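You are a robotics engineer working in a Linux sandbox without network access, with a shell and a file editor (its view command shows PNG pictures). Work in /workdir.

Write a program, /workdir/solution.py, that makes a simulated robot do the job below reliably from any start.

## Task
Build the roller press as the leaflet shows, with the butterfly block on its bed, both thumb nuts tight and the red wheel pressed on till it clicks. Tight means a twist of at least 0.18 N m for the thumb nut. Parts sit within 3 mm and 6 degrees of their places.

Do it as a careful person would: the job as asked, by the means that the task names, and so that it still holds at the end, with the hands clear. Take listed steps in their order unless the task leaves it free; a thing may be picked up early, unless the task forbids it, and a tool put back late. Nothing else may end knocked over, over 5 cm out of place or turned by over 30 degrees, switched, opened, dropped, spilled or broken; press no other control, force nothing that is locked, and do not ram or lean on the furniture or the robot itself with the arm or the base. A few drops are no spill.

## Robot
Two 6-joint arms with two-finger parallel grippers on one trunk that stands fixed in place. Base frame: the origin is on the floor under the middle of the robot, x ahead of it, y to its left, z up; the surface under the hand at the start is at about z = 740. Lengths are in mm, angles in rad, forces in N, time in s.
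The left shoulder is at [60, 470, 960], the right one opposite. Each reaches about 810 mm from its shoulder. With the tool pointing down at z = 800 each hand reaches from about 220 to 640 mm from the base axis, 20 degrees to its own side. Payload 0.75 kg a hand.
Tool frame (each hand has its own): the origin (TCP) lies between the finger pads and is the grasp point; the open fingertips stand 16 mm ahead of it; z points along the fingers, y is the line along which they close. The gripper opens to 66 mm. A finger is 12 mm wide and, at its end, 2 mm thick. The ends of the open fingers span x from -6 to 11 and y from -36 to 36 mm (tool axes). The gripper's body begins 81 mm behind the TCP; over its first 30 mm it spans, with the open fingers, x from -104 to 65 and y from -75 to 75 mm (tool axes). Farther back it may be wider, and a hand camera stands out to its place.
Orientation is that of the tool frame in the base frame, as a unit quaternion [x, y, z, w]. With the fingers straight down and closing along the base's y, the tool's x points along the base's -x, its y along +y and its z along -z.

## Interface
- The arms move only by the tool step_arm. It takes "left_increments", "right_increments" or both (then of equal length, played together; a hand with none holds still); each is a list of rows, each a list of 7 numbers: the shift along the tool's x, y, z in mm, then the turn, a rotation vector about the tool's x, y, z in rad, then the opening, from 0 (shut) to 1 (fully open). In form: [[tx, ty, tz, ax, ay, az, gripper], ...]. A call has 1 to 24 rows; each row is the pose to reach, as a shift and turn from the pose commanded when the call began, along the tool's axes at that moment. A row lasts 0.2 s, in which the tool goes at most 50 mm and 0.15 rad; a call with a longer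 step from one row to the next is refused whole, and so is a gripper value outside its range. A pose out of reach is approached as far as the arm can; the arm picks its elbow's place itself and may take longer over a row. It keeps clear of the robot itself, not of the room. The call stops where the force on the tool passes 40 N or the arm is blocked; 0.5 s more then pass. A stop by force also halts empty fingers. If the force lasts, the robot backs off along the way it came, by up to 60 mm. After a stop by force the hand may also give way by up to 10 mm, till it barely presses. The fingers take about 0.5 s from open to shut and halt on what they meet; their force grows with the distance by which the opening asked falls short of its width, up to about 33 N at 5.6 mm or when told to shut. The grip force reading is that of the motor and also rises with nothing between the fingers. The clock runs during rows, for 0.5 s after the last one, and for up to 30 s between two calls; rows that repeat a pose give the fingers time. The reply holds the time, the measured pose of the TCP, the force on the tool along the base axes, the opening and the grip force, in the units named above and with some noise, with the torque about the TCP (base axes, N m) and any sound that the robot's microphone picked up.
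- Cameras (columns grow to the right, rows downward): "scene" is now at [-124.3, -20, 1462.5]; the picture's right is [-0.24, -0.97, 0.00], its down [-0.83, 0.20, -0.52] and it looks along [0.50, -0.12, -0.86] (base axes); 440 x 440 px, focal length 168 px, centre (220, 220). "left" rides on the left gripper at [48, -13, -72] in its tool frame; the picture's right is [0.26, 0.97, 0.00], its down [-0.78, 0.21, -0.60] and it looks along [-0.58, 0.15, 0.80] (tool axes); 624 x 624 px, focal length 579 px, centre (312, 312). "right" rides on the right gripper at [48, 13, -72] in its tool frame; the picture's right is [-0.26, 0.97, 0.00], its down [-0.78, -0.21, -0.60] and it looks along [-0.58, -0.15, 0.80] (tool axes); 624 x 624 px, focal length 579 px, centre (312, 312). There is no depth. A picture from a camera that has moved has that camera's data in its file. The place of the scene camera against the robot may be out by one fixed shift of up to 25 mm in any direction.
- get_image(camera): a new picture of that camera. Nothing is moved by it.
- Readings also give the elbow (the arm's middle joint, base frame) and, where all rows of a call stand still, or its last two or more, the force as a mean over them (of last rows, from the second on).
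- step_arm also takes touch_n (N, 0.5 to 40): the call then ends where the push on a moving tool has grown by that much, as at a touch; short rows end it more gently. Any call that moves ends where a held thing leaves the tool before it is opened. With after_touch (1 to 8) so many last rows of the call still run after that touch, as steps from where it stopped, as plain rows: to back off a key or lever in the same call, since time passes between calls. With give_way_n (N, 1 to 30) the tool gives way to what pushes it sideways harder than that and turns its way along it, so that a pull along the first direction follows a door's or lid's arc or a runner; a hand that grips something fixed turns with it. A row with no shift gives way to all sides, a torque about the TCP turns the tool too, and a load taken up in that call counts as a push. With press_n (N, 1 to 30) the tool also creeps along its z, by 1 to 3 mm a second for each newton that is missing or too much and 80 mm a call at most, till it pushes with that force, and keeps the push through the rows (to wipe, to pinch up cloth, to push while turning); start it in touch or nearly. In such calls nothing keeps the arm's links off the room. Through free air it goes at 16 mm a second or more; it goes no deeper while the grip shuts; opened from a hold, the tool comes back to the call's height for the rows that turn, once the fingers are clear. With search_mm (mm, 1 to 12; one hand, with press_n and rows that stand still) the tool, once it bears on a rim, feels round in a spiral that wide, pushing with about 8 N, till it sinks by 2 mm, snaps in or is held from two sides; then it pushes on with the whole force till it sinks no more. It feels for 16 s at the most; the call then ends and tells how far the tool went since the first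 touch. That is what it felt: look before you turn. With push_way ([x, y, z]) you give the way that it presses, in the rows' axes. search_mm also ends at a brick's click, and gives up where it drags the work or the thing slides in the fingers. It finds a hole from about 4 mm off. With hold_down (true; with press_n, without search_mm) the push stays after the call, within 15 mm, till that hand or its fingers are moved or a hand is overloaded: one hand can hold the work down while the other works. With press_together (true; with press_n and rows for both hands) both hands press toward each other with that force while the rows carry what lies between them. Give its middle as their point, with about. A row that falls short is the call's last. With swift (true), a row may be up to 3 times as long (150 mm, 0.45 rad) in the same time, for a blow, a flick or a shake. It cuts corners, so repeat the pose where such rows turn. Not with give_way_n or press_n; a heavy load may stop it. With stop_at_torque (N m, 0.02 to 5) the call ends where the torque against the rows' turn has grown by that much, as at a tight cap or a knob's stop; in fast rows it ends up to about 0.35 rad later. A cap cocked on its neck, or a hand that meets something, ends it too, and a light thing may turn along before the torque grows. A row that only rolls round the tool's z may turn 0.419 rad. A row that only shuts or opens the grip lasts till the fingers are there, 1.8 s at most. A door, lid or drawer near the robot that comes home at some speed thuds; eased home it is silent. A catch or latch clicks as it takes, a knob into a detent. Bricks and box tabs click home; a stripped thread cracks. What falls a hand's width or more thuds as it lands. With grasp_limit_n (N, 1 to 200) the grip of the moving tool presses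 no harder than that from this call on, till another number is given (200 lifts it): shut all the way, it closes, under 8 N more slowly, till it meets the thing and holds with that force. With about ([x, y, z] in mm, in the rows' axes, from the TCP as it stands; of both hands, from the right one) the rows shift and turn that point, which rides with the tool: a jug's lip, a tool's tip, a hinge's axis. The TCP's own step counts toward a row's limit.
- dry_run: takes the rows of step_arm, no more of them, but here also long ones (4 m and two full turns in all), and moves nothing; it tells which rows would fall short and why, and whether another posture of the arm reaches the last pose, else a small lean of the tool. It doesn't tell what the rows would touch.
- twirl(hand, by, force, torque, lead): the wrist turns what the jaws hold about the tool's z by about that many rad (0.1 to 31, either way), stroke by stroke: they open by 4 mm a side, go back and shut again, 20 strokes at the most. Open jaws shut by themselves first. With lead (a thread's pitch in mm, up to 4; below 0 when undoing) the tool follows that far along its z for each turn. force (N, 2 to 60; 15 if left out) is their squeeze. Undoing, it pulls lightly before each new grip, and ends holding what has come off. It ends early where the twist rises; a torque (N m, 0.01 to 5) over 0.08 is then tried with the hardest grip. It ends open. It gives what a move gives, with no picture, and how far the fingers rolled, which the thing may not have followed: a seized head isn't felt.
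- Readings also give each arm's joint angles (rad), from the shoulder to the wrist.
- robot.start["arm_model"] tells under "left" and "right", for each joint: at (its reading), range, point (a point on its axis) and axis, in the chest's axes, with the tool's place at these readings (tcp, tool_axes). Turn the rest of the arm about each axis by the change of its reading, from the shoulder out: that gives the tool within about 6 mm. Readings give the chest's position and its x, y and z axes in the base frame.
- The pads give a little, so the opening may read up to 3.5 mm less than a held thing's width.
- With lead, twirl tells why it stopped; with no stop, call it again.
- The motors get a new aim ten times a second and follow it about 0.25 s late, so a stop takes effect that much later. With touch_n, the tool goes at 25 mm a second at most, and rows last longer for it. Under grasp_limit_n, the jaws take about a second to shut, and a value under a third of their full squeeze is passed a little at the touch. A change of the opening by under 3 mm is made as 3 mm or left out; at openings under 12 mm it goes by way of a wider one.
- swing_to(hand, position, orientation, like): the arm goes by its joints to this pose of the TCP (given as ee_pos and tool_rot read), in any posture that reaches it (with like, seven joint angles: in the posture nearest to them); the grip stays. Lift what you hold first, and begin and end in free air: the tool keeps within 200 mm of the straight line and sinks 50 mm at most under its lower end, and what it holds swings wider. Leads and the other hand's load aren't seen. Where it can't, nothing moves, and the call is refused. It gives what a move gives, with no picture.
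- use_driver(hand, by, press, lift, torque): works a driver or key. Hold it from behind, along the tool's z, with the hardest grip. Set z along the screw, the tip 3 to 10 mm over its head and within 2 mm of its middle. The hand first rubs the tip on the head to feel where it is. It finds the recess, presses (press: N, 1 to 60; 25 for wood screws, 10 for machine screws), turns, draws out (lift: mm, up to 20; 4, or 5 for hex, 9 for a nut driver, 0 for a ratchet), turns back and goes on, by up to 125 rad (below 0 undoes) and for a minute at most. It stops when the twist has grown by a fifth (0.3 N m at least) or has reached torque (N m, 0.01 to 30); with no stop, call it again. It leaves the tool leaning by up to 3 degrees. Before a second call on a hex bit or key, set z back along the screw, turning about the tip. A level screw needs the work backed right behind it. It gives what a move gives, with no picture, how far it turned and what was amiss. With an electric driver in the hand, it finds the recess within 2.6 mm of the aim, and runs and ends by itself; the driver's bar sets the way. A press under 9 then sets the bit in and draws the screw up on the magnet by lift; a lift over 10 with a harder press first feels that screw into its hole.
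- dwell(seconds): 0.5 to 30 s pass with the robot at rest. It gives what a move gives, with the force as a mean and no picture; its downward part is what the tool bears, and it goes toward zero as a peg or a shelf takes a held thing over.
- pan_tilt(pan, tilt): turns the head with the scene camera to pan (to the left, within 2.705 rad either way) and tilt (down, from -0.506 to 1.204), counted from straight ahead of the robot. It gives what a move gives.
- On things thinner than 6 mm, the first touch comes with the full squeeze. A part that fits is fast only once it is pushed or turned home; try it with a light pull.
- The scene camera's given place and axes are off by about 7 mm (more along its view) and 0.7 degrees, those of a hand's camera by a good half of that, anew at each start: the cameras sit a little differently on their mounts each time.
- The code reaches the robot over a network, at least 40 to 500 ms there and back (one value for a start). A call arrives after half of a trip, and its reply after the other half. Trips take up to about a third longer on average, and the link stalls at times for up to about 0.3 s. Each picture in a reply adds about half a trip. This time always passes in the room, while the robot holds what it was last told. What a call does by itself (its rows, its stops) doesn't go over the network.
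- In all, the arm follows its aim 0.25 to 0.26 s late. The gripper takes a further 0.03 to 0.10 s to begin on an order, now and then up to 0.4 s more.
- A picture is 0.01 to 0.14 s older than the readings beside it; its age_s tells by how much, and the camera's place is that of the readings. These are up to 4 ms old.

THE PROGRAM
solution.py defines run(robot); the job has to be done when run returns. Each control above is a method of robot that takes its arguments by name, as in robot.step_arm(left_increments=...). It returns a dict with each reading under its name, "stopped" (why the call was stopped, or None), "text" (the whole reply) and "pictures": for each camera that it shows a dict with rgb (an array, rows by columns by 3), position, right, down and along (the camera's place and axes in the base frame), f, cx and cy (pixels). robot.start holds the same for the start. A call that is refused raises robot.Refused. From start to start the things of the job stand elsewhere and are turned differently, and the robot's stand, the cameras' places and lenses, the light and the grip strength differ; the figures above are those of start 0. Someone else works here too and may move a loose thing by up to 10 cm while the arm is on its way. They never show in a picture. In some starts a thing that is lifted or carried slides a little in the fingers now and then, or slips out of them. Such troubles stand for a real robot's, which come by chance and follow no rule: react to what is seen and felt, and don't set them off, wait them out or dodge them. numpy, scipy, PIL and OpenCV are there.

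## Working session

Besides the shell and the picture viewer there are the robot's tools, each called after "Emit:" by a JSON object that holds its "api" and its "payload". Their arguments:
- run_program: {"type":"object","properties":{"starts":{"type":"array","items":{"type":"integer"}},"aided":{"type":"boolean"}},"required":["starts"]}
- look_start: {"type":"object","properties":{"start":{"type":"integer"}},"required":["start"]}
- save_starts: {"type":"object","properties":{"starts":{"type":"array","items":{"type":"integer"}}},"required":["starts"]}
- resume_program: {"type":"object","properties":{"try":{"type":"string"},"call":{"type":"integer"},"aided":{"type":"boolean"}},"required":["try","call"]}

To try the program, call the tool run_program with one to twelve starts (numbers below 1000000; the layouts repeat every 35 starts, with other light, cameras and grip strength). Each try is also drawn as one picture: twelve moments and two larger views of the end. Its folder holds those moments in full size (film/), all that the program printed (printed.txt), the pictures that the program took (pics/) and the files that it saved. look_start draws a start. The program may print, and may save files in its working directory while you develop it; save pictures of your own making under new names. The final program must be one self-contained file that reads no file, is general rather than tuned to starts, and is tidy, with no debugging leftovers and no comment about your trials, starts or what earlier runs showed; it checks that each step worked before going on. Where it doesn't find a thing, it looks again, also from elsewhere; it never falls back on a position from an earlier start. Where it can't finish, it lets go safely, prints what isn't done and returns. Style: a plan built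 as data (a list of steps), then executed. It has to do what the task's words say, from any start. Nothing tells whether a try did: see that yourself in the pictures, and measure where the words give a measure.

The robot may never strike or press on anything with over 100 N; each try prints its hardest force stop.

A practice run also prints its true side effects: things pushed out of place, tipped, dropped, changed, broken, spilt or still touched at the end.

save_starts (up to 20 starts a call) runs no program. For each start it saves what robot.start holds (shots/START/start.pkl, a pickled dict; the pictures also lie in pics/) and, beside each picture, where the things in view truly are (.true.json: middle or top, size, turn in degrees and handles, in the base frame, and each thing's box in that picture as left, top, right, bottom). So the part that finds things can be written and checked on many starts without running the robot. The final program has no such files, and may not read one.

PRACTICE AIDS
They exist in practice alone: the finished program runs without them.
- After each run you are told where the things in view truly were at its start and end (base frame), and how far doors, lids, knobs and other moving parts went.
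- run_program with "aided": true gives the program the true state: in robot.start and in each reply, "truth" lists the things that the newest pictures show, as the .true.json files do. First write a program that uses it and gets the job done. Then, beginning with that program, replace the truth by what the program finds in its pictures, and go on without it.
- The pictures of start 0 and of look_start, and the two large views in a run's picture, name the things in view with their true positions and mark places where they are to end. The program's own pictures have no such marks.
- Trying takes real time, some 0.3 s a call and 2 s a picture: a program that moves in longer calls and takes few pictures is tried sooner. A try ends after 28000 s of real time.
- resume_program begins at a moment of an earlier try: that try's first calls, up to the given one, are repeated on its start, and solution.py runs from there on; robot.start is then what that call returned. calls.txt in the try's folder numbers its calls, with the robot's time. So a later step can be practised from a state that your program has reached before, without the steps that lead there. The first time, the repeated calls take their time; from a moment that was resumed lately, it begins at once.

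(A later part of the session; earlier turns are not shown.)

```bash
cd /workdir/dev; wc -l *.py | tail -50; for s in 75 78 82; do echo == $s; grep -n TROUBLE ../runs/031_start$s/log.txt | cut -c1-200; done
```

```text
   218 arm.py
    58 belief.py
   100 body.py
    14 build.py
    55 dims.py
    38 dv.py
     6 ed.py
    20 fakeworld.py
    16 feas.py
    66 flow.py
    22 gather.py
    94 geo.py
   137 hands.py
   454 job.py
    22 kin.py
   164 layout.py
    24 main.py
     9 mk.py
     7 off.py
   186 parts.py
    30 parts0.py
     8 plan_view.py
   268 reach.py
    56 rep.py
    38 rp.py
   153 scout.py
    13 sh.py
   118 shape.py
    14 sheet.py
   256 sight.py
    21 small.py
    27 sum.py
    38 tdet.py
     9 tr.py
    14 truth.py
   128 vis0.py
   363 world.py
    65 x_dev.py
    15 x_joint.py
    25 x_noise.py
    21 x_rep.py
    58 x_spy.py
    43 x_survey.py
    13 x_try.py
  3504 total
== 75
282:[471 810] TROUBLE the bed rest is not where it was
287:[482 832] TROUBLE a pose is out of reach
453:[684 1077] TROUBLE the bed rest does not sit right
516:[767 1177] TROUBLE the bed rest does not sit right
537:[808 1231] TROUBLE the bed rest is not between the fingers
== 78
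8:[87 201] TROUBLE stopped in row 5 (right hand): the arm was blocked; the commanded pose is now the measured one
19:[118 278] TROUBLE stopped in row 11 (left hand): the arm was blocked; the commanded pose is now the measured one
22:[122 284] TROUBLE stopped in row 7 (left hand): the held thing left the tool; the commanded pose is now the measured one
29:[134 316] TROUBLE the base is not where it was
37:[170 400] TROUBLE stopped in row 4 (right hand): the force on the tool passed its limit at 43 N (the readings are from after the stop); the commanded pose is now the measured one
== 82
9:[111 239] TROUBLE stopped in row 3 (right hand): the held thing left the tool; the commanded pose is now the measured one
23:[139 300] TROUBLE the base has moved
82:[220 419] TROUBLE stopped in row 6 (left hand): the held thing left the tool; the commanded pose is now the measured one
130:[398 716] TROUBLE no bearing is to be seen
133:[405 726] TROUBLE no way to grip the bearing
138:[443 812] TROUBLE the bearing is not where it was
141:[547 1001] TROUBLE no bearing is to be seen
144:[569 1036] TROUBLE no way to grip the bearing
```

```bash
cd /workdir/dev; cat job.py
```

```text
from hands import *

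import contextlib

PITCH = 1.25
SNUG, TIGHT = (0.12, 0.08), (0.21, 0.35)


def proves(twists, level, amount):
    """Whether twists, in N m, go beyond a level by an amount in all."""
    return np.maximum(np.subtract(twists, level), 0).sum() >= amount


class Job(Hands):
    """Builds the press."""

    def __init__(self, robot):
        super().__init__(robot)
        self.steps, self.base, self.drags, self.eyes = leaflet_steps(), None, 0, []

    def site_base(self, pressing):
        """Drags the base, if need be, to where the arms reach all that some steps call for, and best the later ones too."""
        while True:
            self.recount()
            self.base = self.find(BASE)
            self.base.lay_flat()
            self.base.credit = 2
            site = choose_site(self.world, self.base, self.steps, pressing, 6 + 15 * self.drags)
            drag = None if site is None else plan_drag(self.world, self.base, site)
            if drag is None:
                return
            self.drag_base(*drag)

    def drag_base(self, arm, berth, k, stops):
        self.take(arm, self.base, berth, k)
        self.drags += 1
        self.haul(arm, self.base, stops)
        self.release_base(arm)

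    def release_base(self, arm):
        base = self.base
        self.release(arm, base.opening)
        base.unsettle((6, 6, 0), (0, 0, 6))
        base.lay_flat()
        for eye in (arm, self.body.other(arm)):
            self.face(eye, base.middle(), [(base.shape, base.pose())], slopes=(40, 50, 60), distances=(300, 360))
            self.watch(eye, base)

    def host(self, step):
        return self.base if step.host is None else step.host.thing

    def frame(self, step):
        """The base's pose, put right across a step's way by the part that guides it."""
        T = self.base.pose()
        guided = T if step.host is None else step.host.thing.pose() @ inv(step.host.place)
        way = guided[:3, :3] @ step.way
        return shifted(guided, way * (way @ ((T - guided) @ step.place)[:3, 3]))

    def target(self, step, out=0.0):
        """The pose of a step's part, so many mm before its place."""
        return self.frame(step) @ shifted(step.place, step.way * out)

    def inward(self, step):
        return -self.frame(step)[:3, :3] @ step.way

    def aside(self, step):
        """How far, and to which side, a step's part is off its way."""
        at, way = (step.thing.pose() - self.target(step))[:3, 3], self.inward(step)
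        return at - way * (at @ way)

    def offset(self, step):
        """How far a step's part is from its place: along its way and across it in mm, and in degrees."""
        T, goal = step.thing.pose(), self.target(step)
        return (goal - T)[:3, 3] @ self.inward(step), np.linalg.norm(self.aside(step)), turn_between(step.kind.shape, goal, T)

    def measure(self, step):
        """Looks at a step's part and its guide with the cameras that are turned on them, and notes how well it shows."""
        before = self.base.pose()
        fits = [self.watch(eye, *dict.fromkeys([self.base, self.host(step)]), step.thing) for eye in self.eyes]
        step.seen = max([part.quality for *_, part in fits if part and part.share > 0.15], default=0)
        bases = [base for base, *_ in fits if base and base.share > 0.15]
        if bases and not any(base.good for base in bases):
            raise Trouble("the base cannot be made out")
        if unlike(BASE.shape, before, self.base.pose(), 20, 15):
            raise Trouble("the base has moved")

    def remeasure(self, step):
        """Measures anew after a touch, which may have shifted things."""
        thing = step.thing
        self.base.unsettle((1, 1, 0), (0, 0, 0.5))
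        if step.host is not None:
            self.belief.loosen(step.host.thing.place, step.host.play)
            step.host.thing.pin(self.base, step.host.place, 1.5 * step.host.play)
        if thing.carrier in self.body.arms:
            thing.slide(0.7, 1.5)
            self.belief.loosen(thing.carrier.slack, spread(0.8, 0.2))
        else:
            thing.unsettle(1.2, 1.2)
        self.measure(step)

    def bring(self, step, out, aside=(0, 0, 0)):
        thing = step.thing
        self.body.line(thing.carrier, shifted(self.target(step, out), aside) @ inv(thing.place.value), 4)

    def is_in(self, step):
        return step.thing in self.world.things and isinstance(step.thing.carrier, Thing)

    def is_covered(self, step):
        """Whether a step's part bears later parts, and so must not be lifted."""
        return any(step in later.under and self.is_in(later) for later in self.steps)

    def fit(self, step):
        """Carries out a step of the leaflet, goes on with it, or sees that it is done."""
        if step.thing and step.thing.carrier and step.thing not in self.world.things:
            self.reclaim(step)
        if not (self.is_in(step) and self.behold(step)):
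            self.put_in(step)
        step.thing.give = 2 * step.play

    def put_in(self, step):
        ending = getattr(self, step.ending)
        if not self.is_in(step):
            self.fetch(step)
            self.insert(step)
        elif step.short:
            ending = self.tamp
        else:
            self.regrip(step)
        step.thing.credit = 2
        ending(step)
        self.remeasure(step)
        if not (step.unfastened or self.sits(step)):
            raise Trouble(f"the {step.kind.name} does not sit right")

    def reclaim(self, step):
        """Takes it that a part which went missing near the press has dropped into its place, till it is looked at."""
        thing, place = step.thing, self.target(step)
        if np.linalg.norm((self.world.missed.get(step.kind, place[:3, 3]) - place[:3, 3])[:2]) < 120:
            thing.carrier, thing.credit, thing.place.value = self.host(step), 2, inv(self.host(step).pose()) @ place
            self.belief.loosen(thing.place, spread(1, 1.5), keep=0)
            self.world.things.append(thing)

    def behold(self, step):
        """Looks afresh at a part that was left in the press; True if its step is done. One that has come off counts as loose again."""
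        thing = step.thing
        self.belief.loosen(thing.place, step.play)
        for _ in range(3):
            subjects, bearings = [(thing.shape, thing.pose()), (BASE.shape, self.base.pose())], self.dice.permutation(BEARINGS)[:6]
            self.eyes = [arm for arm in self.body.arms if self.face(arm, thing.middle(), subjects, bearings=bearings)]
            self.remeasure(step)
            if step.seen < 0.5 and not self.is_covered(step):
                stations = [self.target(step, out) for out in np.arange(0, step.travel + 5, 4)]
                self.world.trace([self.look(eye) for eye in self.eyes], thing, stations)
                self.remeasure(step)
            if step.seen > 0.45:
                break
        along, across, turn = self.offset(step)
        if self.is_covered(step):
            return not step.unfastened and (step.seen < 0.45 or self.sits(step))
        if step.seen < 0.43:
            self.world.forget(thing)
        elif across > 7 + 2 * step.play.max() or turn > 12 or along > step.travel - step.bite + 1:
            thing.hand_to(None)
            thing.credit = 1
        return self.is_in(step) and not step.unfastened and self.sits(step)

    def sits(self, step):
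        """Whether a part was last seen in its place. Each miss makes the next check a little more lenient."""
        along, across, turn = self.offset(step)
        error, grace = max(abs(along), across, turn / max(1.8, 50 / step.kind.shape.radius)), min(step.misses / 5, 1)
        right = error < 2.2 + 0.7 * grace and step.seen > 0.45 - 0.1 * grace
        step.misses += not right
        return right

    def fetch(self, step):
        """Brings a part to the start of its way in, by way of a spot on the table if one grip will not do."""
        self.recount()
        if step.thing not in self.world.things:
            self.find(step.kind)
            step.thing = None
        for _ in range(4):
            place = place_berth(step, self.frame(step), room_in(self.world, step.thing))
            if np.min(place.costs(self.body.arms)) == np.inf:
                if not any(map(self.held, self.body.arms)):
                    self.site_base([step])
                raise Trouble(f"no room to put the {step.kind.name} in")
            carry = self.plan_carry([step.thing] if step.thing else self.loose(step.kind), place)
            step.thing = carry.thing
            self.carry(carry)
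            if carry.place.T is place.T:
                return
            self.set_down(carry)
        raise Trouble(f"the {step.kind.name} does not get any nearer")

    def plan_carry(self, things, place):
        """The next carry on the way to a place. Loose things that seem to offer no grip will be looked for anew."""
        held = things[0].carrier is not None
        carry = next_carry(self.world, things, place) or held and lay_down(self.world, things[0])
        if not carry:
            for thing in things * (not held):
                self.world.forget(thing)
            raise Trouble(f"no way to grip the {place.kind.name}")
        return carry

    def grip_for(self, step, arms, extras=((),), only=None):
        """The arm, berth and option with which a part in the press is best gripped, clear of the first extra solids that allow it."""
        thing = step.thing
        for also in extras:
            berth = berth_in_press(step.kind, thing.pose(), -self.inward(step), 0, room_in(self.world, thing, also=also))
            berth = berth.serving(only or berth.grasps)
            carry = Carry(thing, berth, berth, arms)
            if carry.cost < np.inf:
                return carry.arm, thing, berth, carry.taking
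        raise Trouble(f"no way to grip the {step.kind.name}")

    def tamp(self, step):
        """Pushes a part that has caught in its guide down with shut fingers."""
        arm, thing, berth, k = self.grip_for(step, self.body.arms, only=pokes(step.kind))
        hand, high = berth.twin(k) @ berth.options[k][0].T, self.offset(step)[0]
        self.intent = [berth.tools[k]]
        self.go(arm, arm.joints(berth.tools[k] @ pose((0, 0, -BACK_OFF))))
        self.watch(arm, self.base, thing)
        self.body.grip(arm, 0)
        for out in (high + 8, -4 - min(step.misses, 4)):
            self.body.line(arm, self.target(step, out) @ hand, 4)
        self.release(arm, 4)
        self.expect(step, high)

    def regrip(self, step):
        """Takes hold again of a part that is on its guide, but not home."""
        self.take(*self.grip_for(step, self.body.arms))
        self.attend(step, self.offset(step)[0] + 3)

    def attend(self, step, out, bearings=BEARINGS):
        """Turns both cameras on a part in the hand and its guide, for its way in from so many mm before its place."""
        arm = step.thing.carrier
        poses = [self.target(step, out), self.target(step, step.short)]
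        seen = any(self.observe(arm, step.thing, self.host(step), poses, sides) for sides in (bearings, BEARINGS))
        self.eyes = [self.body.other(arm)] * seen + [arm]
        self.measure(step)

    def tries(self, step, count):
        """Counts tries and gives for each how far to aim aside, which allows for the side to which the last one missed."""
        allowance = np.zeros(3)
        for attempt in range(count):
            yield attempt, allowance + 0.5 * (attempt > 1) * np.cross(self.dice.normal(size=3), self.inward(step))
            allowance = np.clip(allowance - 0.4 * self.aside(step), -1.5, 1.5)

    def insert(self, step):
        """Lines a part up before its guide and tries it in, till it goes."""
        self.attend(step, step.travel + 4)
        for attempt, aside in self.tries(step, 12):
            if attempt:
                self.back_out(step, step.travel + 11)
            if attempt % 3 == 2:
                self.attend(step, step.travel + 4, self.dice.permutation(BEARINGS)[:3])
            self.line_up(step, step.travel)
            if self.enter(step, aside):
                return
        raise Trouble(f"the {step.kind.name} does not go in")

    def back_out(self, step, out):
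        self.body.relax(step.thing.carrier)
        self.bring(step, out)
        self.remeasure(step)

    def line_up(self, step, mouth):
        for out in (7, 5, 3.5):
            self.bring(step, mouth + out)
            self.measure(step)
            along, across, turn = self.offset(step)
            if across < 2 and turn < 0.8 and along < mouth + 9:
                break

    def enter(self, step, aside):
        """Pushes a part lightly into its guide's mouth, and a little harder if it catches there. False if it stays out."""
        thing = step.thing
        for beyond in (3, 7):
            goal = self.target(step, max(step.travel - step.bite - beyond, step.short))[:3, 3] + aside
            self.body.advance(thing.carrier, thing.place.value[:3, 3], goal, self.inward(step))
            self.remeasure(step)
            along, across, _ = self.offset(step)
            depth = step.travel - along
            if across > 3.5 or not step.bite - 1.4 < depth < step.bite:
                break
        return depth >= step.bite and across < 3.5

    def seat(self, step):
        """Lowers a part along its guide till it sits, and lets go. Where it catches, it is lifted and aimed anew."""
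        thing, left = step.thing, 0
        if 0 < step.ledge < self.offset(step)[0]:
            self.line_up(step, step.ledge)
        for attempt, aside in self.tries(step, 8):
            if attempt and not self.is_covered(step):
                self.back_out(step, min(step.short + max(1.8 * left, left + 3), step.travel - step.bite))
            self.bring(step, step.short - min(0.5 + attempt * (left > 2.2), 2.5), aside)
            self.remeasure(step)
            along, across, _ = self.offset(step)
            left = along - step.short
            if left < 2.2 and across < 1.6 + 0.25 * attempt:
                break
        self.release(thing.carrier, thing.opening, self.host(step))
        self.expect(step, step.short + 2)

    def expect(self, step, mm):
        """Takes it that a part has gone on by up to so much toward its place."""
        step.thing.place.value = shifted(step.thing.place.value, -step.way * np.clip(self.offset(step)[0], 0, mm))

    def screw(self, step):
        """Runs a nut down its rod stroke by stroke. It is tightened only once both are down, lest it tilt the bridge."""
        nut, arm = step.thing, step.thing.carrier
        visits = [other.visits for other in self.steps if other.kind is NUT]
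        need, twists = TIGHT if all(visits) else SNUG, [0]
        nut.hand_to(self.base)
        for _ in range(20):
            start = arm.aim[5]
            self.wind_on(step, arm, twists, need)
            self.expect(step, PITCH * (arm.aim[5] - start) / (2 * np.pi))
            if proves(twists, *need):
                break
            self.body.relax(arm)
            self.body.grip(arm, nut.width + 22)
            self.body.roll(arm, 0)
            self.body.roll(arm, -STROKE)
            self.remeasure(step)
            if not any(visits) and self.offset(step)[0] < 1.9:
                break
            self.centre_on(step, arm)
        else:
            raise Trouble(f"the {step.kind.name} does not get tight")
        step.visits, step.unfastened = step.visits + 1, need is not TIGHT
        self.release(arm, nut.width + 12)

    def wind_on(self, step, arm, twists, need):
        """Turns a nut on by a stroke, in shorter strides as it nears its seat, while the hand stays over it. Notes the twists."""
        self.body.relax(arm)
        self.body.grip(arm, 0)
        if abs(arm.width - step.thing.width) > 4:
            raise Trouble(f"the {step.kind.name} is not between the fingers")
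        way, height, first = self.inward(step), self.offset(step)[0], len(twists)
        self.body.strive({arm: arm.pressing(arm.q, way * (4 if height > 5.5 else 1.5))})
        hub = apply(inv(arm.tool()), step.thing.middle()) * (1, 0, 0) + PAD[:3, 3] * (0, 0, 1)
        start = apply(arm.tool(), hub)
        while arm.aim[5] < STROKE - 0.05 and not proves(twists, *need):
            loaded = max(twists[-2:]) > SNUG[0]
            self.body.orbit(arm, min(arm.aim[5] + (0.28 if loaded else 0.56 if height < 1.9 else 1.12), STROKE), hub, way)
            twists.append(-arm.twist)
            drift = np.linalg.norm(np.cross(apply(arm.tool(), hub) - start, way))
            if drift > 2.5 and max(twists[-2:]) > SNUG[0] or drift > 3.5 and len(twists) > first + 2:
                break

    def centre_on(self, step, arm):
        """Sets the open fingers square round a nut."""
        for _ in range(3):
            T = arm.tool() @ PAD
            lean = np.cross(T[:3, 2], self.inward(step))
            upright = twist(np.r_[0, 0, 0, lean * (np.linalg.norm(lean) > 0.045)]) @ T
            goal = pose(apply(step.thing.pose(), (0, 0, 10.3)), upright[:3, :3])
            if np.linalg.norm(untwist(inv(T) @ goal) / spread(1.3, 2.5)) < 1:
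                break
            self.body.line(arm, goal @ inv(PAD), 4)
            self.body.relax(arm)

    def press_on(self, step):
        """Pushes the wheel on while the other hand holds the press by its bridge, and sets the roller back in the middle."""
        wheel, arm, way = step.thing, step.thing.carrier, self.inward(step)
        if step.unfastened:
            other = self.body.other(arm)
            bridge = next(earlier for earlier in self.steps if earlier.kind is BRIDGE)
            self.body.relax(arm)
            sweeps = ([*np.linspace(0 * way, far * way, 4), -BACK_OFF * arm.tool()[:3, 2]] for far in (85, 70, 55, 40))
            extras = ([(solid, shifted(T, by)) for solid, T in arm_solids(arm) for by in sweep] for sweep in sweeps)
            self.clasp(*self.grip_for(bridge, [other], extras))
            self.push_home(step, arm, other)
            self.release(other, other.width + 8)
            wheel.slide(2, 2)
            self.base.unsettle((3, 3, 0), (0, 0, 2))
            self.belief.loosen(step.host.thing.place, step.host.play)
            self.attend(step, 0)
        for _ in range(5):
            off = (self.target(step.host) - step.host.thing.pose())[:3, 3] @ self.inward(step)
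            if abs(off) < 1.2:
                break
            before = arm.tool()[:3, 3]
            self.body.advance(arm, (0, 0, 0), before + off * self.inward(step), self.inward(step))
            self.body.relax(arm)
            self.remeasure(step)
        self.release(arm, wheel.opening, self.host(step))

    def push_home(self, step, arm, other):
        """Pushes a part harder and harder against the other hand till it clicks."""
        way, start, stand, clicks = self.inward(step), arm.tool(), other.q, self.body.clicks
        for force in range(4, 37, 4):
            gone = (arm.tool() - start)[:3, 3] @ way
            q = arm.joints(shifted(start, gone * way))
            if not step.unfastened or gone > 25 or np.isnan(q).any():
                break
            brace = -0.8 * max(force - 5, 0) * way - 8 * np.array(UP)
            try:
                self.body.strive({arm: arm.pressing(q, force * way), other: other.pressing(stand, brace, rub=0)})
            finally:
                step.unfastened = self.body.clicks == clicks
        self.body.relax(arm, other)
        step.unfastened = self.body.clicks == clicks
        if step.unfastened:
            raise Trouble(f"the {step.kind.name} does not click")

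    def recover(self):
        """Brings the hands into a state from which any step can begin."""
        self.body.relax(*self.body.arms)
        if self.base is not None:
            self.base.unsettle((3, 3, 0), (0, 0, 2))
        for arm in sorted(self.body.arms, key=lambda arm: -arm.tool()[2, 3]):
            for thing in self.held(arm):
                if thing is self.base:
                    self.release_base(arm)
                elif arm.width < thing.width - 6:
                    self.world.forget(thing)
                elif thing.credit > 1:
                    self.release(arm, thing.opening, self.base)
            if not self.held(arm) and arm.opening < OPEN:
                self.release(arm, min(max(arm.width + 7 * (arm.opening == 0), 4), OPEN))
        for arm in self.body.arms:
            self.draw_back(arm)
            if arm.adrift and self.park(arm):
                with contextlib.suppress(self.robot.Refused):
                    self.body.regain(arm)

    def persist(self, action, *things, tries=8):
        """Does something, if need be several times over. False if it does not come off."""
        for attempt in range(tries):
            self.intent = []
            try:
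                if attempt:
                    self.recover()
                action(*things)
                return True
            except (Trouble, self.robot.Refused) as trouble:
                print(f"Trying again: {trouble}")
                self.world.snags += self.intent
        return False

    def stand_clear(self):
        """Puts down whatever is in a hand, and takes the arms away."""
        self.recover()
        for arm in self.body.arms:
            for thing in self.held(arm):
                carry = lay_down(self.world, thing)
                if carry is None:
                    raise Trouble(f"no spot for the {thing.kind.name}")
                self.carry(carry)
                self.set_down(carry)
        if not all([self.park(arm) for arm in self.body.arms]):
            raise Trouble("no clear path away from the press")
```

```bash
cd /workdir/dev; cat hands.py layout.py
```

```text
from scout import *


class Hands(Scout):
    """Takes things up and puts them down, by sight."""

    def watch(self, eye, *things):
        """Takes a picture and measures the things in it; gives their fits."""
        picture = self.look(eye)
        return [self.world.match(picture, thing) for thing in things]

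    def inspect(self, eye, thing):
        """Makes sure from close by that a loose thing lies as was thought."""
        before = thing.pose()
        fit = self.world.examine(self.look(eye), thing)
        if fit is None or fit.quality < 0.33:
            self.world.forget(thing)
            raise Trouble(f"the {thing.kind.name} is not where it was")
        if unlike(thing.shape, before, thing.pose(), 12, 15):
            raise Trouble(f"the {thing.kind.name} lies otherwise than it seemed")

    def clasp(self, arm, thing, berth, k):
        """Shuts a hand on a thing as an option of its berth has it; gives the tool's pose in the thing's frame."""
        grasp = berth.options[k][0]
        hand = berth.twin(k) @ grasp.T
        ready = lambda back: thing.pose() @ hand @ pose((0, 0, -back))
        self.intent = [berth.tools[k]]
        self.go(arm, arm.joints(ready(BACK_OFF)))
        (self.inspect if thing.carrier is None else self.watch)(arm, thing)
        arm.opening = berth.opening(k)
        self.body.line(arm, ready(18), 6)
        self.watch(arm, thing)
        self.body.line(arm, ready(0), 5)
        miss = np.linalg.norm((inv(ready(0)) @ arm.tool())[:3, 3] * (1, 0.6, 0.6))
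        if miss > 6:
            raise Trouble(f"the hand does not get to the {thing.kind.name}")
        if miss > 1.5:
            self.body.advance(arm, (0, 0, 0), ready(0)[:3, 3], ready(0)[:3, 2])
        self.body.relax(arm)
        self.body.grip(arm, 0)
        if not -5 < arm.width - grasp.width < 1.3:
            thing.unsettle(5, 10)
            raise Trouble(f"the {thing.kind.name} is not between the fingers")
        return hand

    def take(self, arm, thing, berth, k):
        """Takes hold of a thing, which the fingers draw square and into their middle."""
        hand = self.clasp(arm, thing, berth, k)
        thing.hand_to(arm)
        thing.width, thing.opening, thing.way_out = arm.width, berth.opening(k), berth.way
        self.belief.loosen(thing.place, grip_cov(inv(hand), (0.7, 3, 0.7), (4, 1.5, 4)))
        J = np.zeros((6, len(self.belief.cov)))
        J[:, thing.place.at] = adjoint(thing.place.value)
        self.belief.impose(J, -untwist(thing.place.value @ hand), spread((1e3, 0.5, 1e3), (1, 1e3, 1)))

    def check_grip(self, arm, thing, hold):
        """Makes sure that a thing is still between the fingers, and about as it was planned for."""
        if arm.width < thing.width - 6:
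            raise Trouble(f"the {thing.kind.name} has slipped out")
        thing.slide(1, 1.5)
        self.watch(arm, thing)
        if np.linalg.norm(untwist(inv(PAD) @ thing.place.value @ inv(hold) @ PAD) / spread(7, 12)) > 1:
            raise Trouble(f"the {thing.kind.name} has slid in the fingers")

    def release(self, arm, opening, carrier=None):
        """Lets go of what a hand holds, and draws the hand back."""
        self.body.relax(arm)
        for thing in self.held(arm):
            thing.hand_to(carrier)
        self.body.grip(arm, opening)
        self.body.retreat(arm, -BACK_OFF * arm.tool()[:3, 2])
        self.body.grip(arm, OPEN)

    def carry(self, carry):
        """Takes a thing up, if it is not in the hand yet, and brings it to the start of its way into a berth."""
        arm, thing, place = carry.arm, carry.thing, carry.place
        loose = thing.carrier is None
        if loose:
            self.take(arm, thing, carry.pick, carry.taking)
            thing.turn(carry.pick.twin(carry.taking))
        thing.turn(inv(place.twin(carry.putting)))
        hold = thing.place.value
        if loose:
            self.body.retreat(arm, (0, 0, LIFT))
            self.draw_back(arm)
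            self.check_grip(arm, thing, hold)
        self.intent = [place.tools[carry.putting]]
        self.go(arm, arm.joints(shifted(place.T, place.way * place.travel) @ inv(thing.place.value)))
        self.check_grip(arm, thing, hold)
        thing.opening, thing.way_out = place.opening(carry.putting), place.way

    def set_down(self, carry):
        """Stands a held thing on the spot that it hangs over."""
        arm, thing = carry.arm, carry.thing
        self.body.line(arm, shifted(carry.place.T, (0, 0, -2.5)) @ inv(thing.place.value), 4)
        self.release(arm, thing.opening)
        thing.unsettle(2, 3)
        self.world.examine(self.look(arm), thing)

    def draw_back(self, arm):
        """Takes a hand, with what it holds, clear of the things that it is among."""
        for _ in range(4):
            held = self.held(arm)
            if self.room(arm).gap(movers(arm, arm.q, held), 2) >= 2:
                return
            self.body.retreat(arm, 22 * (held[0].way_out if held else -arm.tool()[:3, 2]))

    def haul(self, arm, base, stops):
        """Drags the base over the table through some poses, bearing it up a little."""
        tools = stops @ inv(base.place.value)
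        for T, near in [*((shifted(T, (0, 0, 2.5)), spread(14, 9)) for T in tools), (tools[-1], spread(4, 4))]:
            for _ in range(4):
                self.body.follow(arm, [arm.joints(T)], 6, load=0.9 * arm.lag())
                if np.linalg.norm(untwist(inv(T) @ arm.tool()) / near) < 1:
                    break
            else:
                return

    def observe(self, arm, thing, host, poses, bearings):
        """Turns the other hand's camera on a held thing at the first of its poses to come, clear of them all."""
        tools = [T @ inv(thing.place.value) for T in poses]
        also = [(SWEEP, tool) for tool in tools if thing.kind is NUT] + arm_solids(arm)
        also += [solid for tool in (*tools, tools[-1] @ pose((0, 0, -BACK_OFF))) for solid in hand_solids(tool, OPEN, arm.name)]
        focus = apply(poses[0], thing.shape.middle * (1, 1, 0))
        return self.face(self.body.other(arm), focus, [(thing.shape, poses[0]), (host.shape, host.pose())], also, bearings)


def turn_between(shape, A, B):
    """The angle in degrees between two poses of a shape."""
    if shape.spin is not None:
        return np.degrees(np.arccos(min(A[:3, shape.spin] @ B[:3, shape.spin], 1)))
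    return np.degrees(np.linalg.norm(untwist(inv(A) @ B)[3:]))


def unlike(shape, A, B, mm, degrees):
    """Whether two poses of a shape differ by more than so much."""
    return np.linalg.norm(apply(A, shape.middle) - apply(B, shape.middle)) > mm or turn_between(shape, A, B) > degrees
from reach import *

LIFT = 22.0


def detour_cost(kind):
    """What it counts that a thing is put down on its way; big things find room less readily."""
    return 7 + kind.shape.radius / 7


def pick_berth(world, thing, *gone):
    if thing.carrier in world.arms:
        return Hold(thing)
    sunk = max(TABLE - apply(thing.pose(), thing.shape.corners)[:, 2].min(), 0)
    return Berth(thing.kind, shifted(thing.pose(), (0, 0, sunk)), UP, LIFT, room_in(world, thing, *gone), 10)


def berth_in_press(kind, T, way, travel, room):
    return {NUT: Thread, WHEEL: Shaft}.get(kind, Berth)(kind, T, way, travel, room, 7)


def place_berth(step, frame, room):
    way, short = frame[:3, :3] @ step.way, step.short + 1
    return berth_in_press(step.kind, shifted(frame @ step.place, way * short), way, step.travel + HOVER - short, room)


def site_costs(world, base, steps, pressing, sites):
    """How much trouble the arms would have with the steps to come, for each pose of the base. The pressing ones must be in reach."""
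    built, gone, costs = [(BASE.shape, np.eye(4)), (SLAB, pose((0, 0, -base.pose()[2, 3])))], [base], 0
    for step in steps:
        if step.thing is None or step.thing.carrier is None:
            place = place_berth(step, np.eye(4), Room(built))
            loose = [thing for thing in world.of(step.kind) if thing.carrier is None and thing not in gone]
            things = sorted(loose, key=lambda thing: thing.middle()[0])[:1]
            detour = place.costs_in(world.arms, sites, (0, 0)) + detour_cost(step.kind)
            direct = [place.costs_in(world.arms, sites, pick_berth(world, thing, *gone).costs(world.arms)) for thing in things]
            costs += np.min([detour, *direct], axis=0, initial=90 if step in pressing else 35)
            gone += things
        built.append((step.kind.shape, step.place))
    return costs


def choose_site(world, base, steps, pressing, price):
    """The pose near the table's front edge at which the base is built on best; None if that saves less than a price."""
    here, (x, y) = base.pose(), world.middle()
    ys, yaws = np.arange(-45, 96, 10) + y, np.add.outer((90, 270), np.arange(-27, 28, 9)).ravel()
    sites = np.array([pose((x, b, here[2, 3]), rot("z", yaw)) for b in ys for yaw in yaws])
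    flush = np.array([x + world.overhang(site) for site in sites])
    sites[:, 0, 3] = np.maximum(flush - np.clip((flush - 350) / 4, 2, 16), 305)
    nudged = [shifted(here, (4, side, 0)) for side in (-5, 5)]
    costs, stay = np.split(site_costs(world, base, steps, pressing, np.vstack([sites, nudged])), [-2])
    costs = uniform_filter(costs.reshape(len(ys), 2, -1), (3, 1, 3), mode="nearest").ravel()
    costs += 8 * sites[:, 0, 0] ** 2 + np.degrees(np.arccos((sites[:, :3, 0] @ here[:3, 0]).clip(-1, 1))) / 25
    stay = stay.mean() + 4 * max(world.overhang(here) - 20, 0) + 100 * (abs(here[0, 0]) > 0.55)
    others = [thing for thing in world.real() if thing is not base and thing.carrier is None]
    boards = Room([(thing.shape, thing.pose()) for thing in others])
    parts = Room([(thing.shape, thing.pose()) for thing in others if thing.kind is not BOARD])
    for k in np.argsort(costs)[:np.sum(costs + price < stay + 8 * here[0, 0] ** 2)]:
        if boards.gap([(BASE.shape, sites[k])], 8) >= 8 and parts.gap([(BASE.shape, sites[k])], 25) >= 25:
            return sites[k]
    return None


def drag_ways(world, here, site):
    """Ways for the base to a site, each as poses close together and how far these are from the site.

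    The base is turned about its middle, at one point of its way; that twists the grip least."""
    (x, y), turn = world.middle(), (yaw_of(site) - yaw_of(here) + 180) % 360 - 180
    start, end = here[:2, 3], site[:2, 3]
    for pivot in [start, end, *itertools.product((start[0], end[0] + 30, max(end[0] - 30, x - 150)), y + np.array([-15, 15, 45]))]:
        marks = np.array([(*start, 0), (*pivot, 0), (*pivot, turn), (*end, turn)]) * (1, 1, 1.5)
        run = np.r_[0, np.cumsum(np.linalg.norm(np.diff(marks, axis=0), axis=1))]
        marks = np.array([np.interp(np.linspace(0, run[-1], int(run[-1] / 14) + 2), run, column) for column in marks.T]).T
        stops = [pose((a, b, here[2, 3]), rot("z", yaw_of(here) + c / 1.5)) for a, b, c in marks]
        yield np.array(stops), np.linalg.norm(marks - marks[-1], axis=1)


def plan_drag(world, base, site):
    """The arm, berth, option and poses with which the base is best dragged toward a site; None if it gets no nearer."""
    here, choices = base.pose(), []
    berth = Berth(BASE, here, UP, 0, room_in(world, base), 6)
    grips = {arm: berth.strains(arm) + [grasp.cost for grasp, _ in berth.options] for arm in world.arms}
    loose = [(thing.shape, thing.pose()) for thing in world.real() if thing is not base and thing.carrier is None]
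    others = Room([(ROBOT_PLATE, np.eye(4)), *loose])
    need = 0.8 * others.gap([(BASE.shape, here)], 8)
    for stops, left in drag_ways(world, here, site):
        clear = np.array([others.gap([(BASE.shape, T)], need) >= need for T in stops])
        tools = stops[:, None] @ inv(here) @ berth.tools
        for arm in world.arms:
            q = arm.joints(tools)
            steady = abs(np.diff(q, axis=0, prepend=q[:1])).max(2) < 0.6
            goes = np.cumprod((strain(q) < 6) & off_robot(shifted(tools, (-8, 0, 0))) & steady & clear[:, None], axis=0)
            for k, last in enumerate(np.where(goes, left[:, None], np.inf).argmin(0)):
                if grips[arm][k] < np.inf and left[last] < 0.8 * left[0]:
                    cost = grips[arm][k] + berth.tightness(k) + strain(q[:last + 1, k]).mean() + last / 12 + left[last] / 4
                    choices.append((cost, (arm, berth, k, stops[1:last + 1])))
    return cheapest(choices)[1]


def free_spots(world, thing, T):
    """Frames between the arms, on the table or on a board, in which a thing of the pose T lies clear of the others."""
    edge, yaws = world.middle()[0] - 200, np.radians(range(0, 1 if thing.kind is NUT else 360, 20))
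    frames = np.vstack([hinge(2, yaws, (x, y, TABLE)) for x in np.arange(max(edge + 25, 240), 560, 20) for y in range(-260, 261, 20)])
    corners = apply(T, thing.shape.corners)[:, :2]
    sides = [np.linspace(low, high, int((high - low) / 20) + 2) for low, high in zip(corners.min(0), corners.max(0))]
    feet = np.array([(x, y, 0, 1) for x, y in itertools.product(*sides)]) @ frames.transpose(0, 2, 1)
    clear = (feet[..., 0] > edge + 3).all(1)
    others = [apply(other.pose(), other.shape.corners) for other in world.real() if other is not thing and other.kind is not BOARD]
    for corners in others + world.stands:
        outline = ConvexHull(corners[:, :2]).equations
        clear[clear] = (feet[clear][..., [0, 1, 3]] @ outline.T).max(2).min(1) > 18
    for board in world.of(BOARD):
        outside = (abs(feet @ inv(board.pose())[:2].T) - board.shape.high[:2]).max(2)
        clear &= (outside.max(1) < -5) | (outside.min(1) > 6)
        frames[outside.max(1) < 0, 2, 3] += board.shape.high[2]
    return frames[clear]


def resting(kind, lie, lift=0, sort=Berth):
    """The berth of a kind that lies in a given way on a bare top, or so many mm above it, with its middle over the origin."""
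    corners = kind.shape.corners @ lie.T
    T = pose(-(lie @ kind.shape.middle) * (1, 1, 0) - (0, 0, corners[:, 2].min() - lift), lie)
    return sort(kind, T, UP, LIFT, Room([(SLAB, pose((0, 0, -TABLE)))]), 10)


def relay(world, thing, pick, spot, *onward):
    """The cost of a detour by way of a spot on the table, from which the thing can go on to the berths given, and its first carry."""
    frames, room, best = free_spots(world, thing, spot.T), room_in(world, thing), (np.inf, None)
    if len(frames):
        costs = sum(spot.serving(berth.grasps).costs_in(world.arms, frames, berth.costs(world.arms)) for berth in (pick, *onward))
        for attempt in range(45):
            k = costs.argmin()
            if costs[k] >= best[0] - 0.5 or best[1] and attempt > 12:
                break
            real = Berth(thing.kind, frames[k] @ spot.T, UP, LIFT, room, 10)
            carries = [Carry(thing, pick, real, world.arms), *(Carry(thing, real, place, world.arms) for place in onward)]
            best = cheapest([best, (sum(carry.cost for carry in carries), carries[0])])
            costs += 3 * (np.linalg.norm((frames - frames[k])[:, :3] / (1, 1, 1, 40), axis=(1, 2)) < 1)
            costs[k] = np.inf
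    return best


def cheapest(choices):
    return min([(np.inf, None), *choices], key=lambda choice: choice[0])


def next_carry(world, things, place):
    """The carry with which one of the things is best begun on its way to a place; None if there is none."""
    kind, direct = place.kind, [Carry(thing, pick_berth(world, thing), place, world.arms) for thing in things]
    best = cheapest((carry.cost, carry) for carry in direct)
    if best[0] > detour_cost(kind):
        cost, carry = cheapest(relay(world, carry.thing, carry.pick, resting(kind, UPRIGHT), place) for carry in direct)
        best = cheapest([best, (cost + detour_cost(kind) - 3, carry)])
    if best[1] is None:
        standing = resting(kind, UPRIGHT, sort=Anywhere)
        best = cheapest(relay(world, carry.thing, carry.pick, resting(kind, lie), standing) for carry in direct for lie in kind.lies)
    return best[1]


def lay_down(world, thing):
    """The carry that puts a held thing down somewhere, in any way; None if there is none."""
    carries = (cheapest(relay(world, thing, Hold(thing), resting(thing.kind, lie, lift)) for lie in thing.kind.lies)[1]
               for lift in (0, 5, 11))
    return next(filter(None, carries), None)
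```

```bash
cd /workdir/dev; head -60 ../runs/031_start78/log.txt | cut -c1-260; echo; head -30 ../runs/031_start82/log.txt | cut -c1-260
```

```text
[60 137] SURVEY []
[60 137] DRAG 529.6 -39.0 741.9 0.0 0.0 157.1 to 398.1 -20.8 741.9 0.0 0.0 -78.6 23
[60 137] take right base lean 10 w 13.5 529.6 -39.0 741.9 0.0 0.0 157.1
[63 156]   exam base e91 p99 s20 u7 529.7 -39.1 741.9 0.0 0.0 157.1
[65 158]   see r base e89 p100 s13 u2 529.6 -39.2 741.9 0.0 0.0 157.1
[68 162]   took 13.4 1.4 -0.5 2.8 -0.1 -0.2 -0.0
[87 201] step_arm {} STOP:stopped in row 5 (right hand): the arm was blocked; the commanded pose is now the measured one stops so far: 1|stopped in row 5 (right hand): the arm was blocked; the commanded pose is now the measured one
[87 201] TROUBLE stopped in row 5 (right hand): the arm was blocked; the commanded pose is now the measured one
[88 203] release ['383.1 -9.8 742.6 -0.6 -1.0 -144.8'] F -1.7 0.7 -7.2 w 19.3
[95 213]   SHOVED base 0.24->0.86
[95 213]   see r base e86 p95 s100 u10 396.3 -0.7 740.8 0.4 1.1 -164.9
[98 219]   see l base e87 p92 s100 u1 396.5 -0.2 741.1 0.3 1.1 -164.9
[102 229] DRAG 393.9 0.3 741.7 0.0 0.2 -164.9 to 422.2 -0.2 741.7 0.0 0.0 -72.0 12
[102 229] take left base lean 10 w 13.5 393.9 0.3 741.7 0.0 0.2 -164.9
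[106 251]   exam base e86 p80 s27 u13 394.3 1.0 741.7 0.0 0.2 -164.9
[108 253]   see l base e88 p82 s21 u4 394.3 1.1 741.7 0.0 0.2 -164.9
[111 258]   took 13.4 0.8 1.1 -0.6 0.0 -0.1 -0.1
[118 278] step_arm {} STOP:stopped in row 11 (left hand): the arm was blocked; the commanded pose is now the measured one stops so far: 2|stopped in row 11 (left hand): the arm was blocked; the commanded pose is now the measured one
[118 278] TROUBLE stopped in row 11 (left hand): the arm was blocked; the commanded pose is now the measured one
[119 279] release ['374.1 -9.7 739.4 0.2 2.2 -113.2'] F 1.2 -2.4 -3.7 w 20.7
[122 284] step_arm {} STOP:stopped in row 7 (left hand): the held thing left the tool; the commanded pose is now the measured one stops so far: 2|stopped in row 7 (left hand): the held thing left the tool; the commanded pose is now the measured one
[122 284] TROUBLE stopped in row 7 (left hand): the held thing left the tool; the commanded pose is now the measured one
[123 285] release [] F -0.2 -0.5 -3.5 w 18.8
[131 299] DRAG 372.4 -12.6 741.6 0.0 -0.0 -112.1 to 421.9 0.4 741.6 0.0 0.0 -72.0 8
[131 299] take right base lean 0 w 13.5 372.4 -12.6 741.6 0.0 -0.0 -112.1
[134 316] RETRIEVE None 372.4 -12.6 741.6 0.0 -0.0 -112.1
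[134 316]   exam base e18 p82 s38 u4 372.4 -12.6 741.6 0.0 -0.0 -112.1
[134 316] FORGET base 372.4 -12.6 805.6
[134 316] TROUBLE the base is not where it was
[141 330] DRAG 356.1 -36.2 743.8 0.7 0.9 -137.7 to 430.5 -17.6 743.8 0.0 0.0 117.0 17
[141 330] take right base lean 1 w 13.5 356.1 -36.2 743.8 0.7 0.9 -137.7
[144 346]   SHOVED base 0.06->0.82
[144 346]   exam base e83 p79 s20 u2 359.5 -38.8 743.8 3.6 3.8 -138.0
[146 348]   see r base e86 p76 s13 u7 359.5 -39.0 744.1 3.6 3.7 -137.9
[149 353]   took 13.4 -0.1 -0.3 0.2 -0.0 -0.2 -0.0
[170 400] step_arm {} STOP:stopped in row 4 (right hand): the force on the tool passed its limit at 43 N (the readings are from after the stop); the commanded pose is now the measured one stops so far: 3, the hardest at 43 N|stopped in row 4 (right hand): the 
[170 400] TROUBLE stopped in row 4 (right hand): the force on the tool passed its limit at 43 N (the readings are from after the stop); the commanded pose is now the measured one
[170 400] GIVE UP
[171 401] release ['419.1 -11.6 743.9 0.9 0.6 123.0'] F 1.2 1.1 -3.3 w 24.1
[179 415] RETRIEVE 0.81 382.4 6.7 742.4 0.0 0.0 150.4
[179 415]   see r base e81 p90 s83 u17 380.5 7.9 742.5 -0.0 0.1 150.5
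[182 424]   SHOVED base 0.81->0.87
[182 424]   see l base e87 p92 s98 u0 378.2 6.2 742.2 -0.5 1.2 150.4

[78 172] SURVEY []
[78 172] DRAG 454.0 -35.1 741.9 -0.0 -0.0 28.6 to 316.2 -21.9 741.9 0.0 0.0 90.0 17
[78 172] take right base lean 10 w 13.5 454.0 -35.1 741.9 -0.0 -0.0 28.6
[81 190]   exam base e77 p100 s19 u9 454.0 -35.3 741.9 -0.0 -0.0 28.6
[83 192]   see r base e72 p100 s13 u4 454.0 -35.4 741.9 -0.0 -0.0 28.6
[86 196]   took 13.4 2.0 -0.3 2.6 0.0 0.4 -0.3
[108 235] release ['319.6 -22.4 743.6 -0.2 -0.3 89.4'] F 1.6 -3.4 15.1 w 20.2
[111 239] step_arm {} STOP:stopped in row 3 (right hand): the held thing left the tool; the commanded pose is now the measured one stopped in row 3 (right hand): the held thing left the tool; the commanded pose is now the measured one
[111 239] TROUBLE stopped in row 3 (right hand): the held thing left the tool; the commanded pose is now the measured one
[112 240] release [] F -1.5 0.7 -8.5 w 18.2
[121 258] SITED 319.4 -21.2 742.2 -0.0 -0.0 88.2
[121 258] CHECKPOINT sited cpu 81
[121 258] STEP 0 cheek
[121 258] take left cheek lean 0 w 56 548.2 261.6 746.0 0.0 -0.2 89.9
[124 277]   exam cheek e85 p61 s100 u8 547.9 261.6 746.9 -0.1 -0.2 89.9
[126 279]   see l cheek e79 p64 s100 u1 548.0 261.5 747.1 -0.1 -0.2 89.9
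[129 284]   took 55.4 1.3 -1.7 -0.6 0.3 0.2 -0.0
[131 285]   see l cheek e75 p70 s100 u1 544.8 262.1 766.9 -0.0 -0.5 89.9
[135 294]   see l cheek e78 p70 s100 u0 off 0.1 -0.3 25.4 -0.1 0.0 -0.0
[138 300] RETRIEVE 0.74 331.9 18.3 742.2 0.0 0.0 65.8
[138 300]   see r base e74 p100 s83 u9 | cheek e66 p94 s88 u2 off -20.8 13.1 23.5 -0.0 -0.2 22.3
[139 300]   see l base e77 p75 s22 u13 | cheek e78 p70 s100 u0 off -19.5 12.8 22.8 -0.1 -0.0 22.2
[139 300] TROUBLE the base has moved
[140 305] STEP 0 cheek
[145 315]   see l cheek e79 p77 s100 u0 off 1.3 1.5 24.7 0.0 -0.3 -0.0
[148 321]   see r base e72 p99 s81 u3 | cheek e77 p98 s95 u1 off 0.5 0.4 25.0 -0.1 -0.1 -0.0
[149 321]   see l base e80 p94 s20 u1 | cheek e78 p75 s100 u0 off 0.7 0.4 24.9 -0.1 -0.1 -0.0
[149 321]   attend eyes 2 q -1.0 0.7 1.2 0.0 1.2 -2.1
[150 323]    bring 19 ['off 1.8 3.4 14.3 0.5 -0.4 -0.2'] F -4.5 5.8 -0.8 w 55.4
[151 323]   see r base e72 p99 s81 u2 | cheek e76 p98 s99 u1 off 1.8 3.3 14.4 0.5 -0.3 -0.2
```

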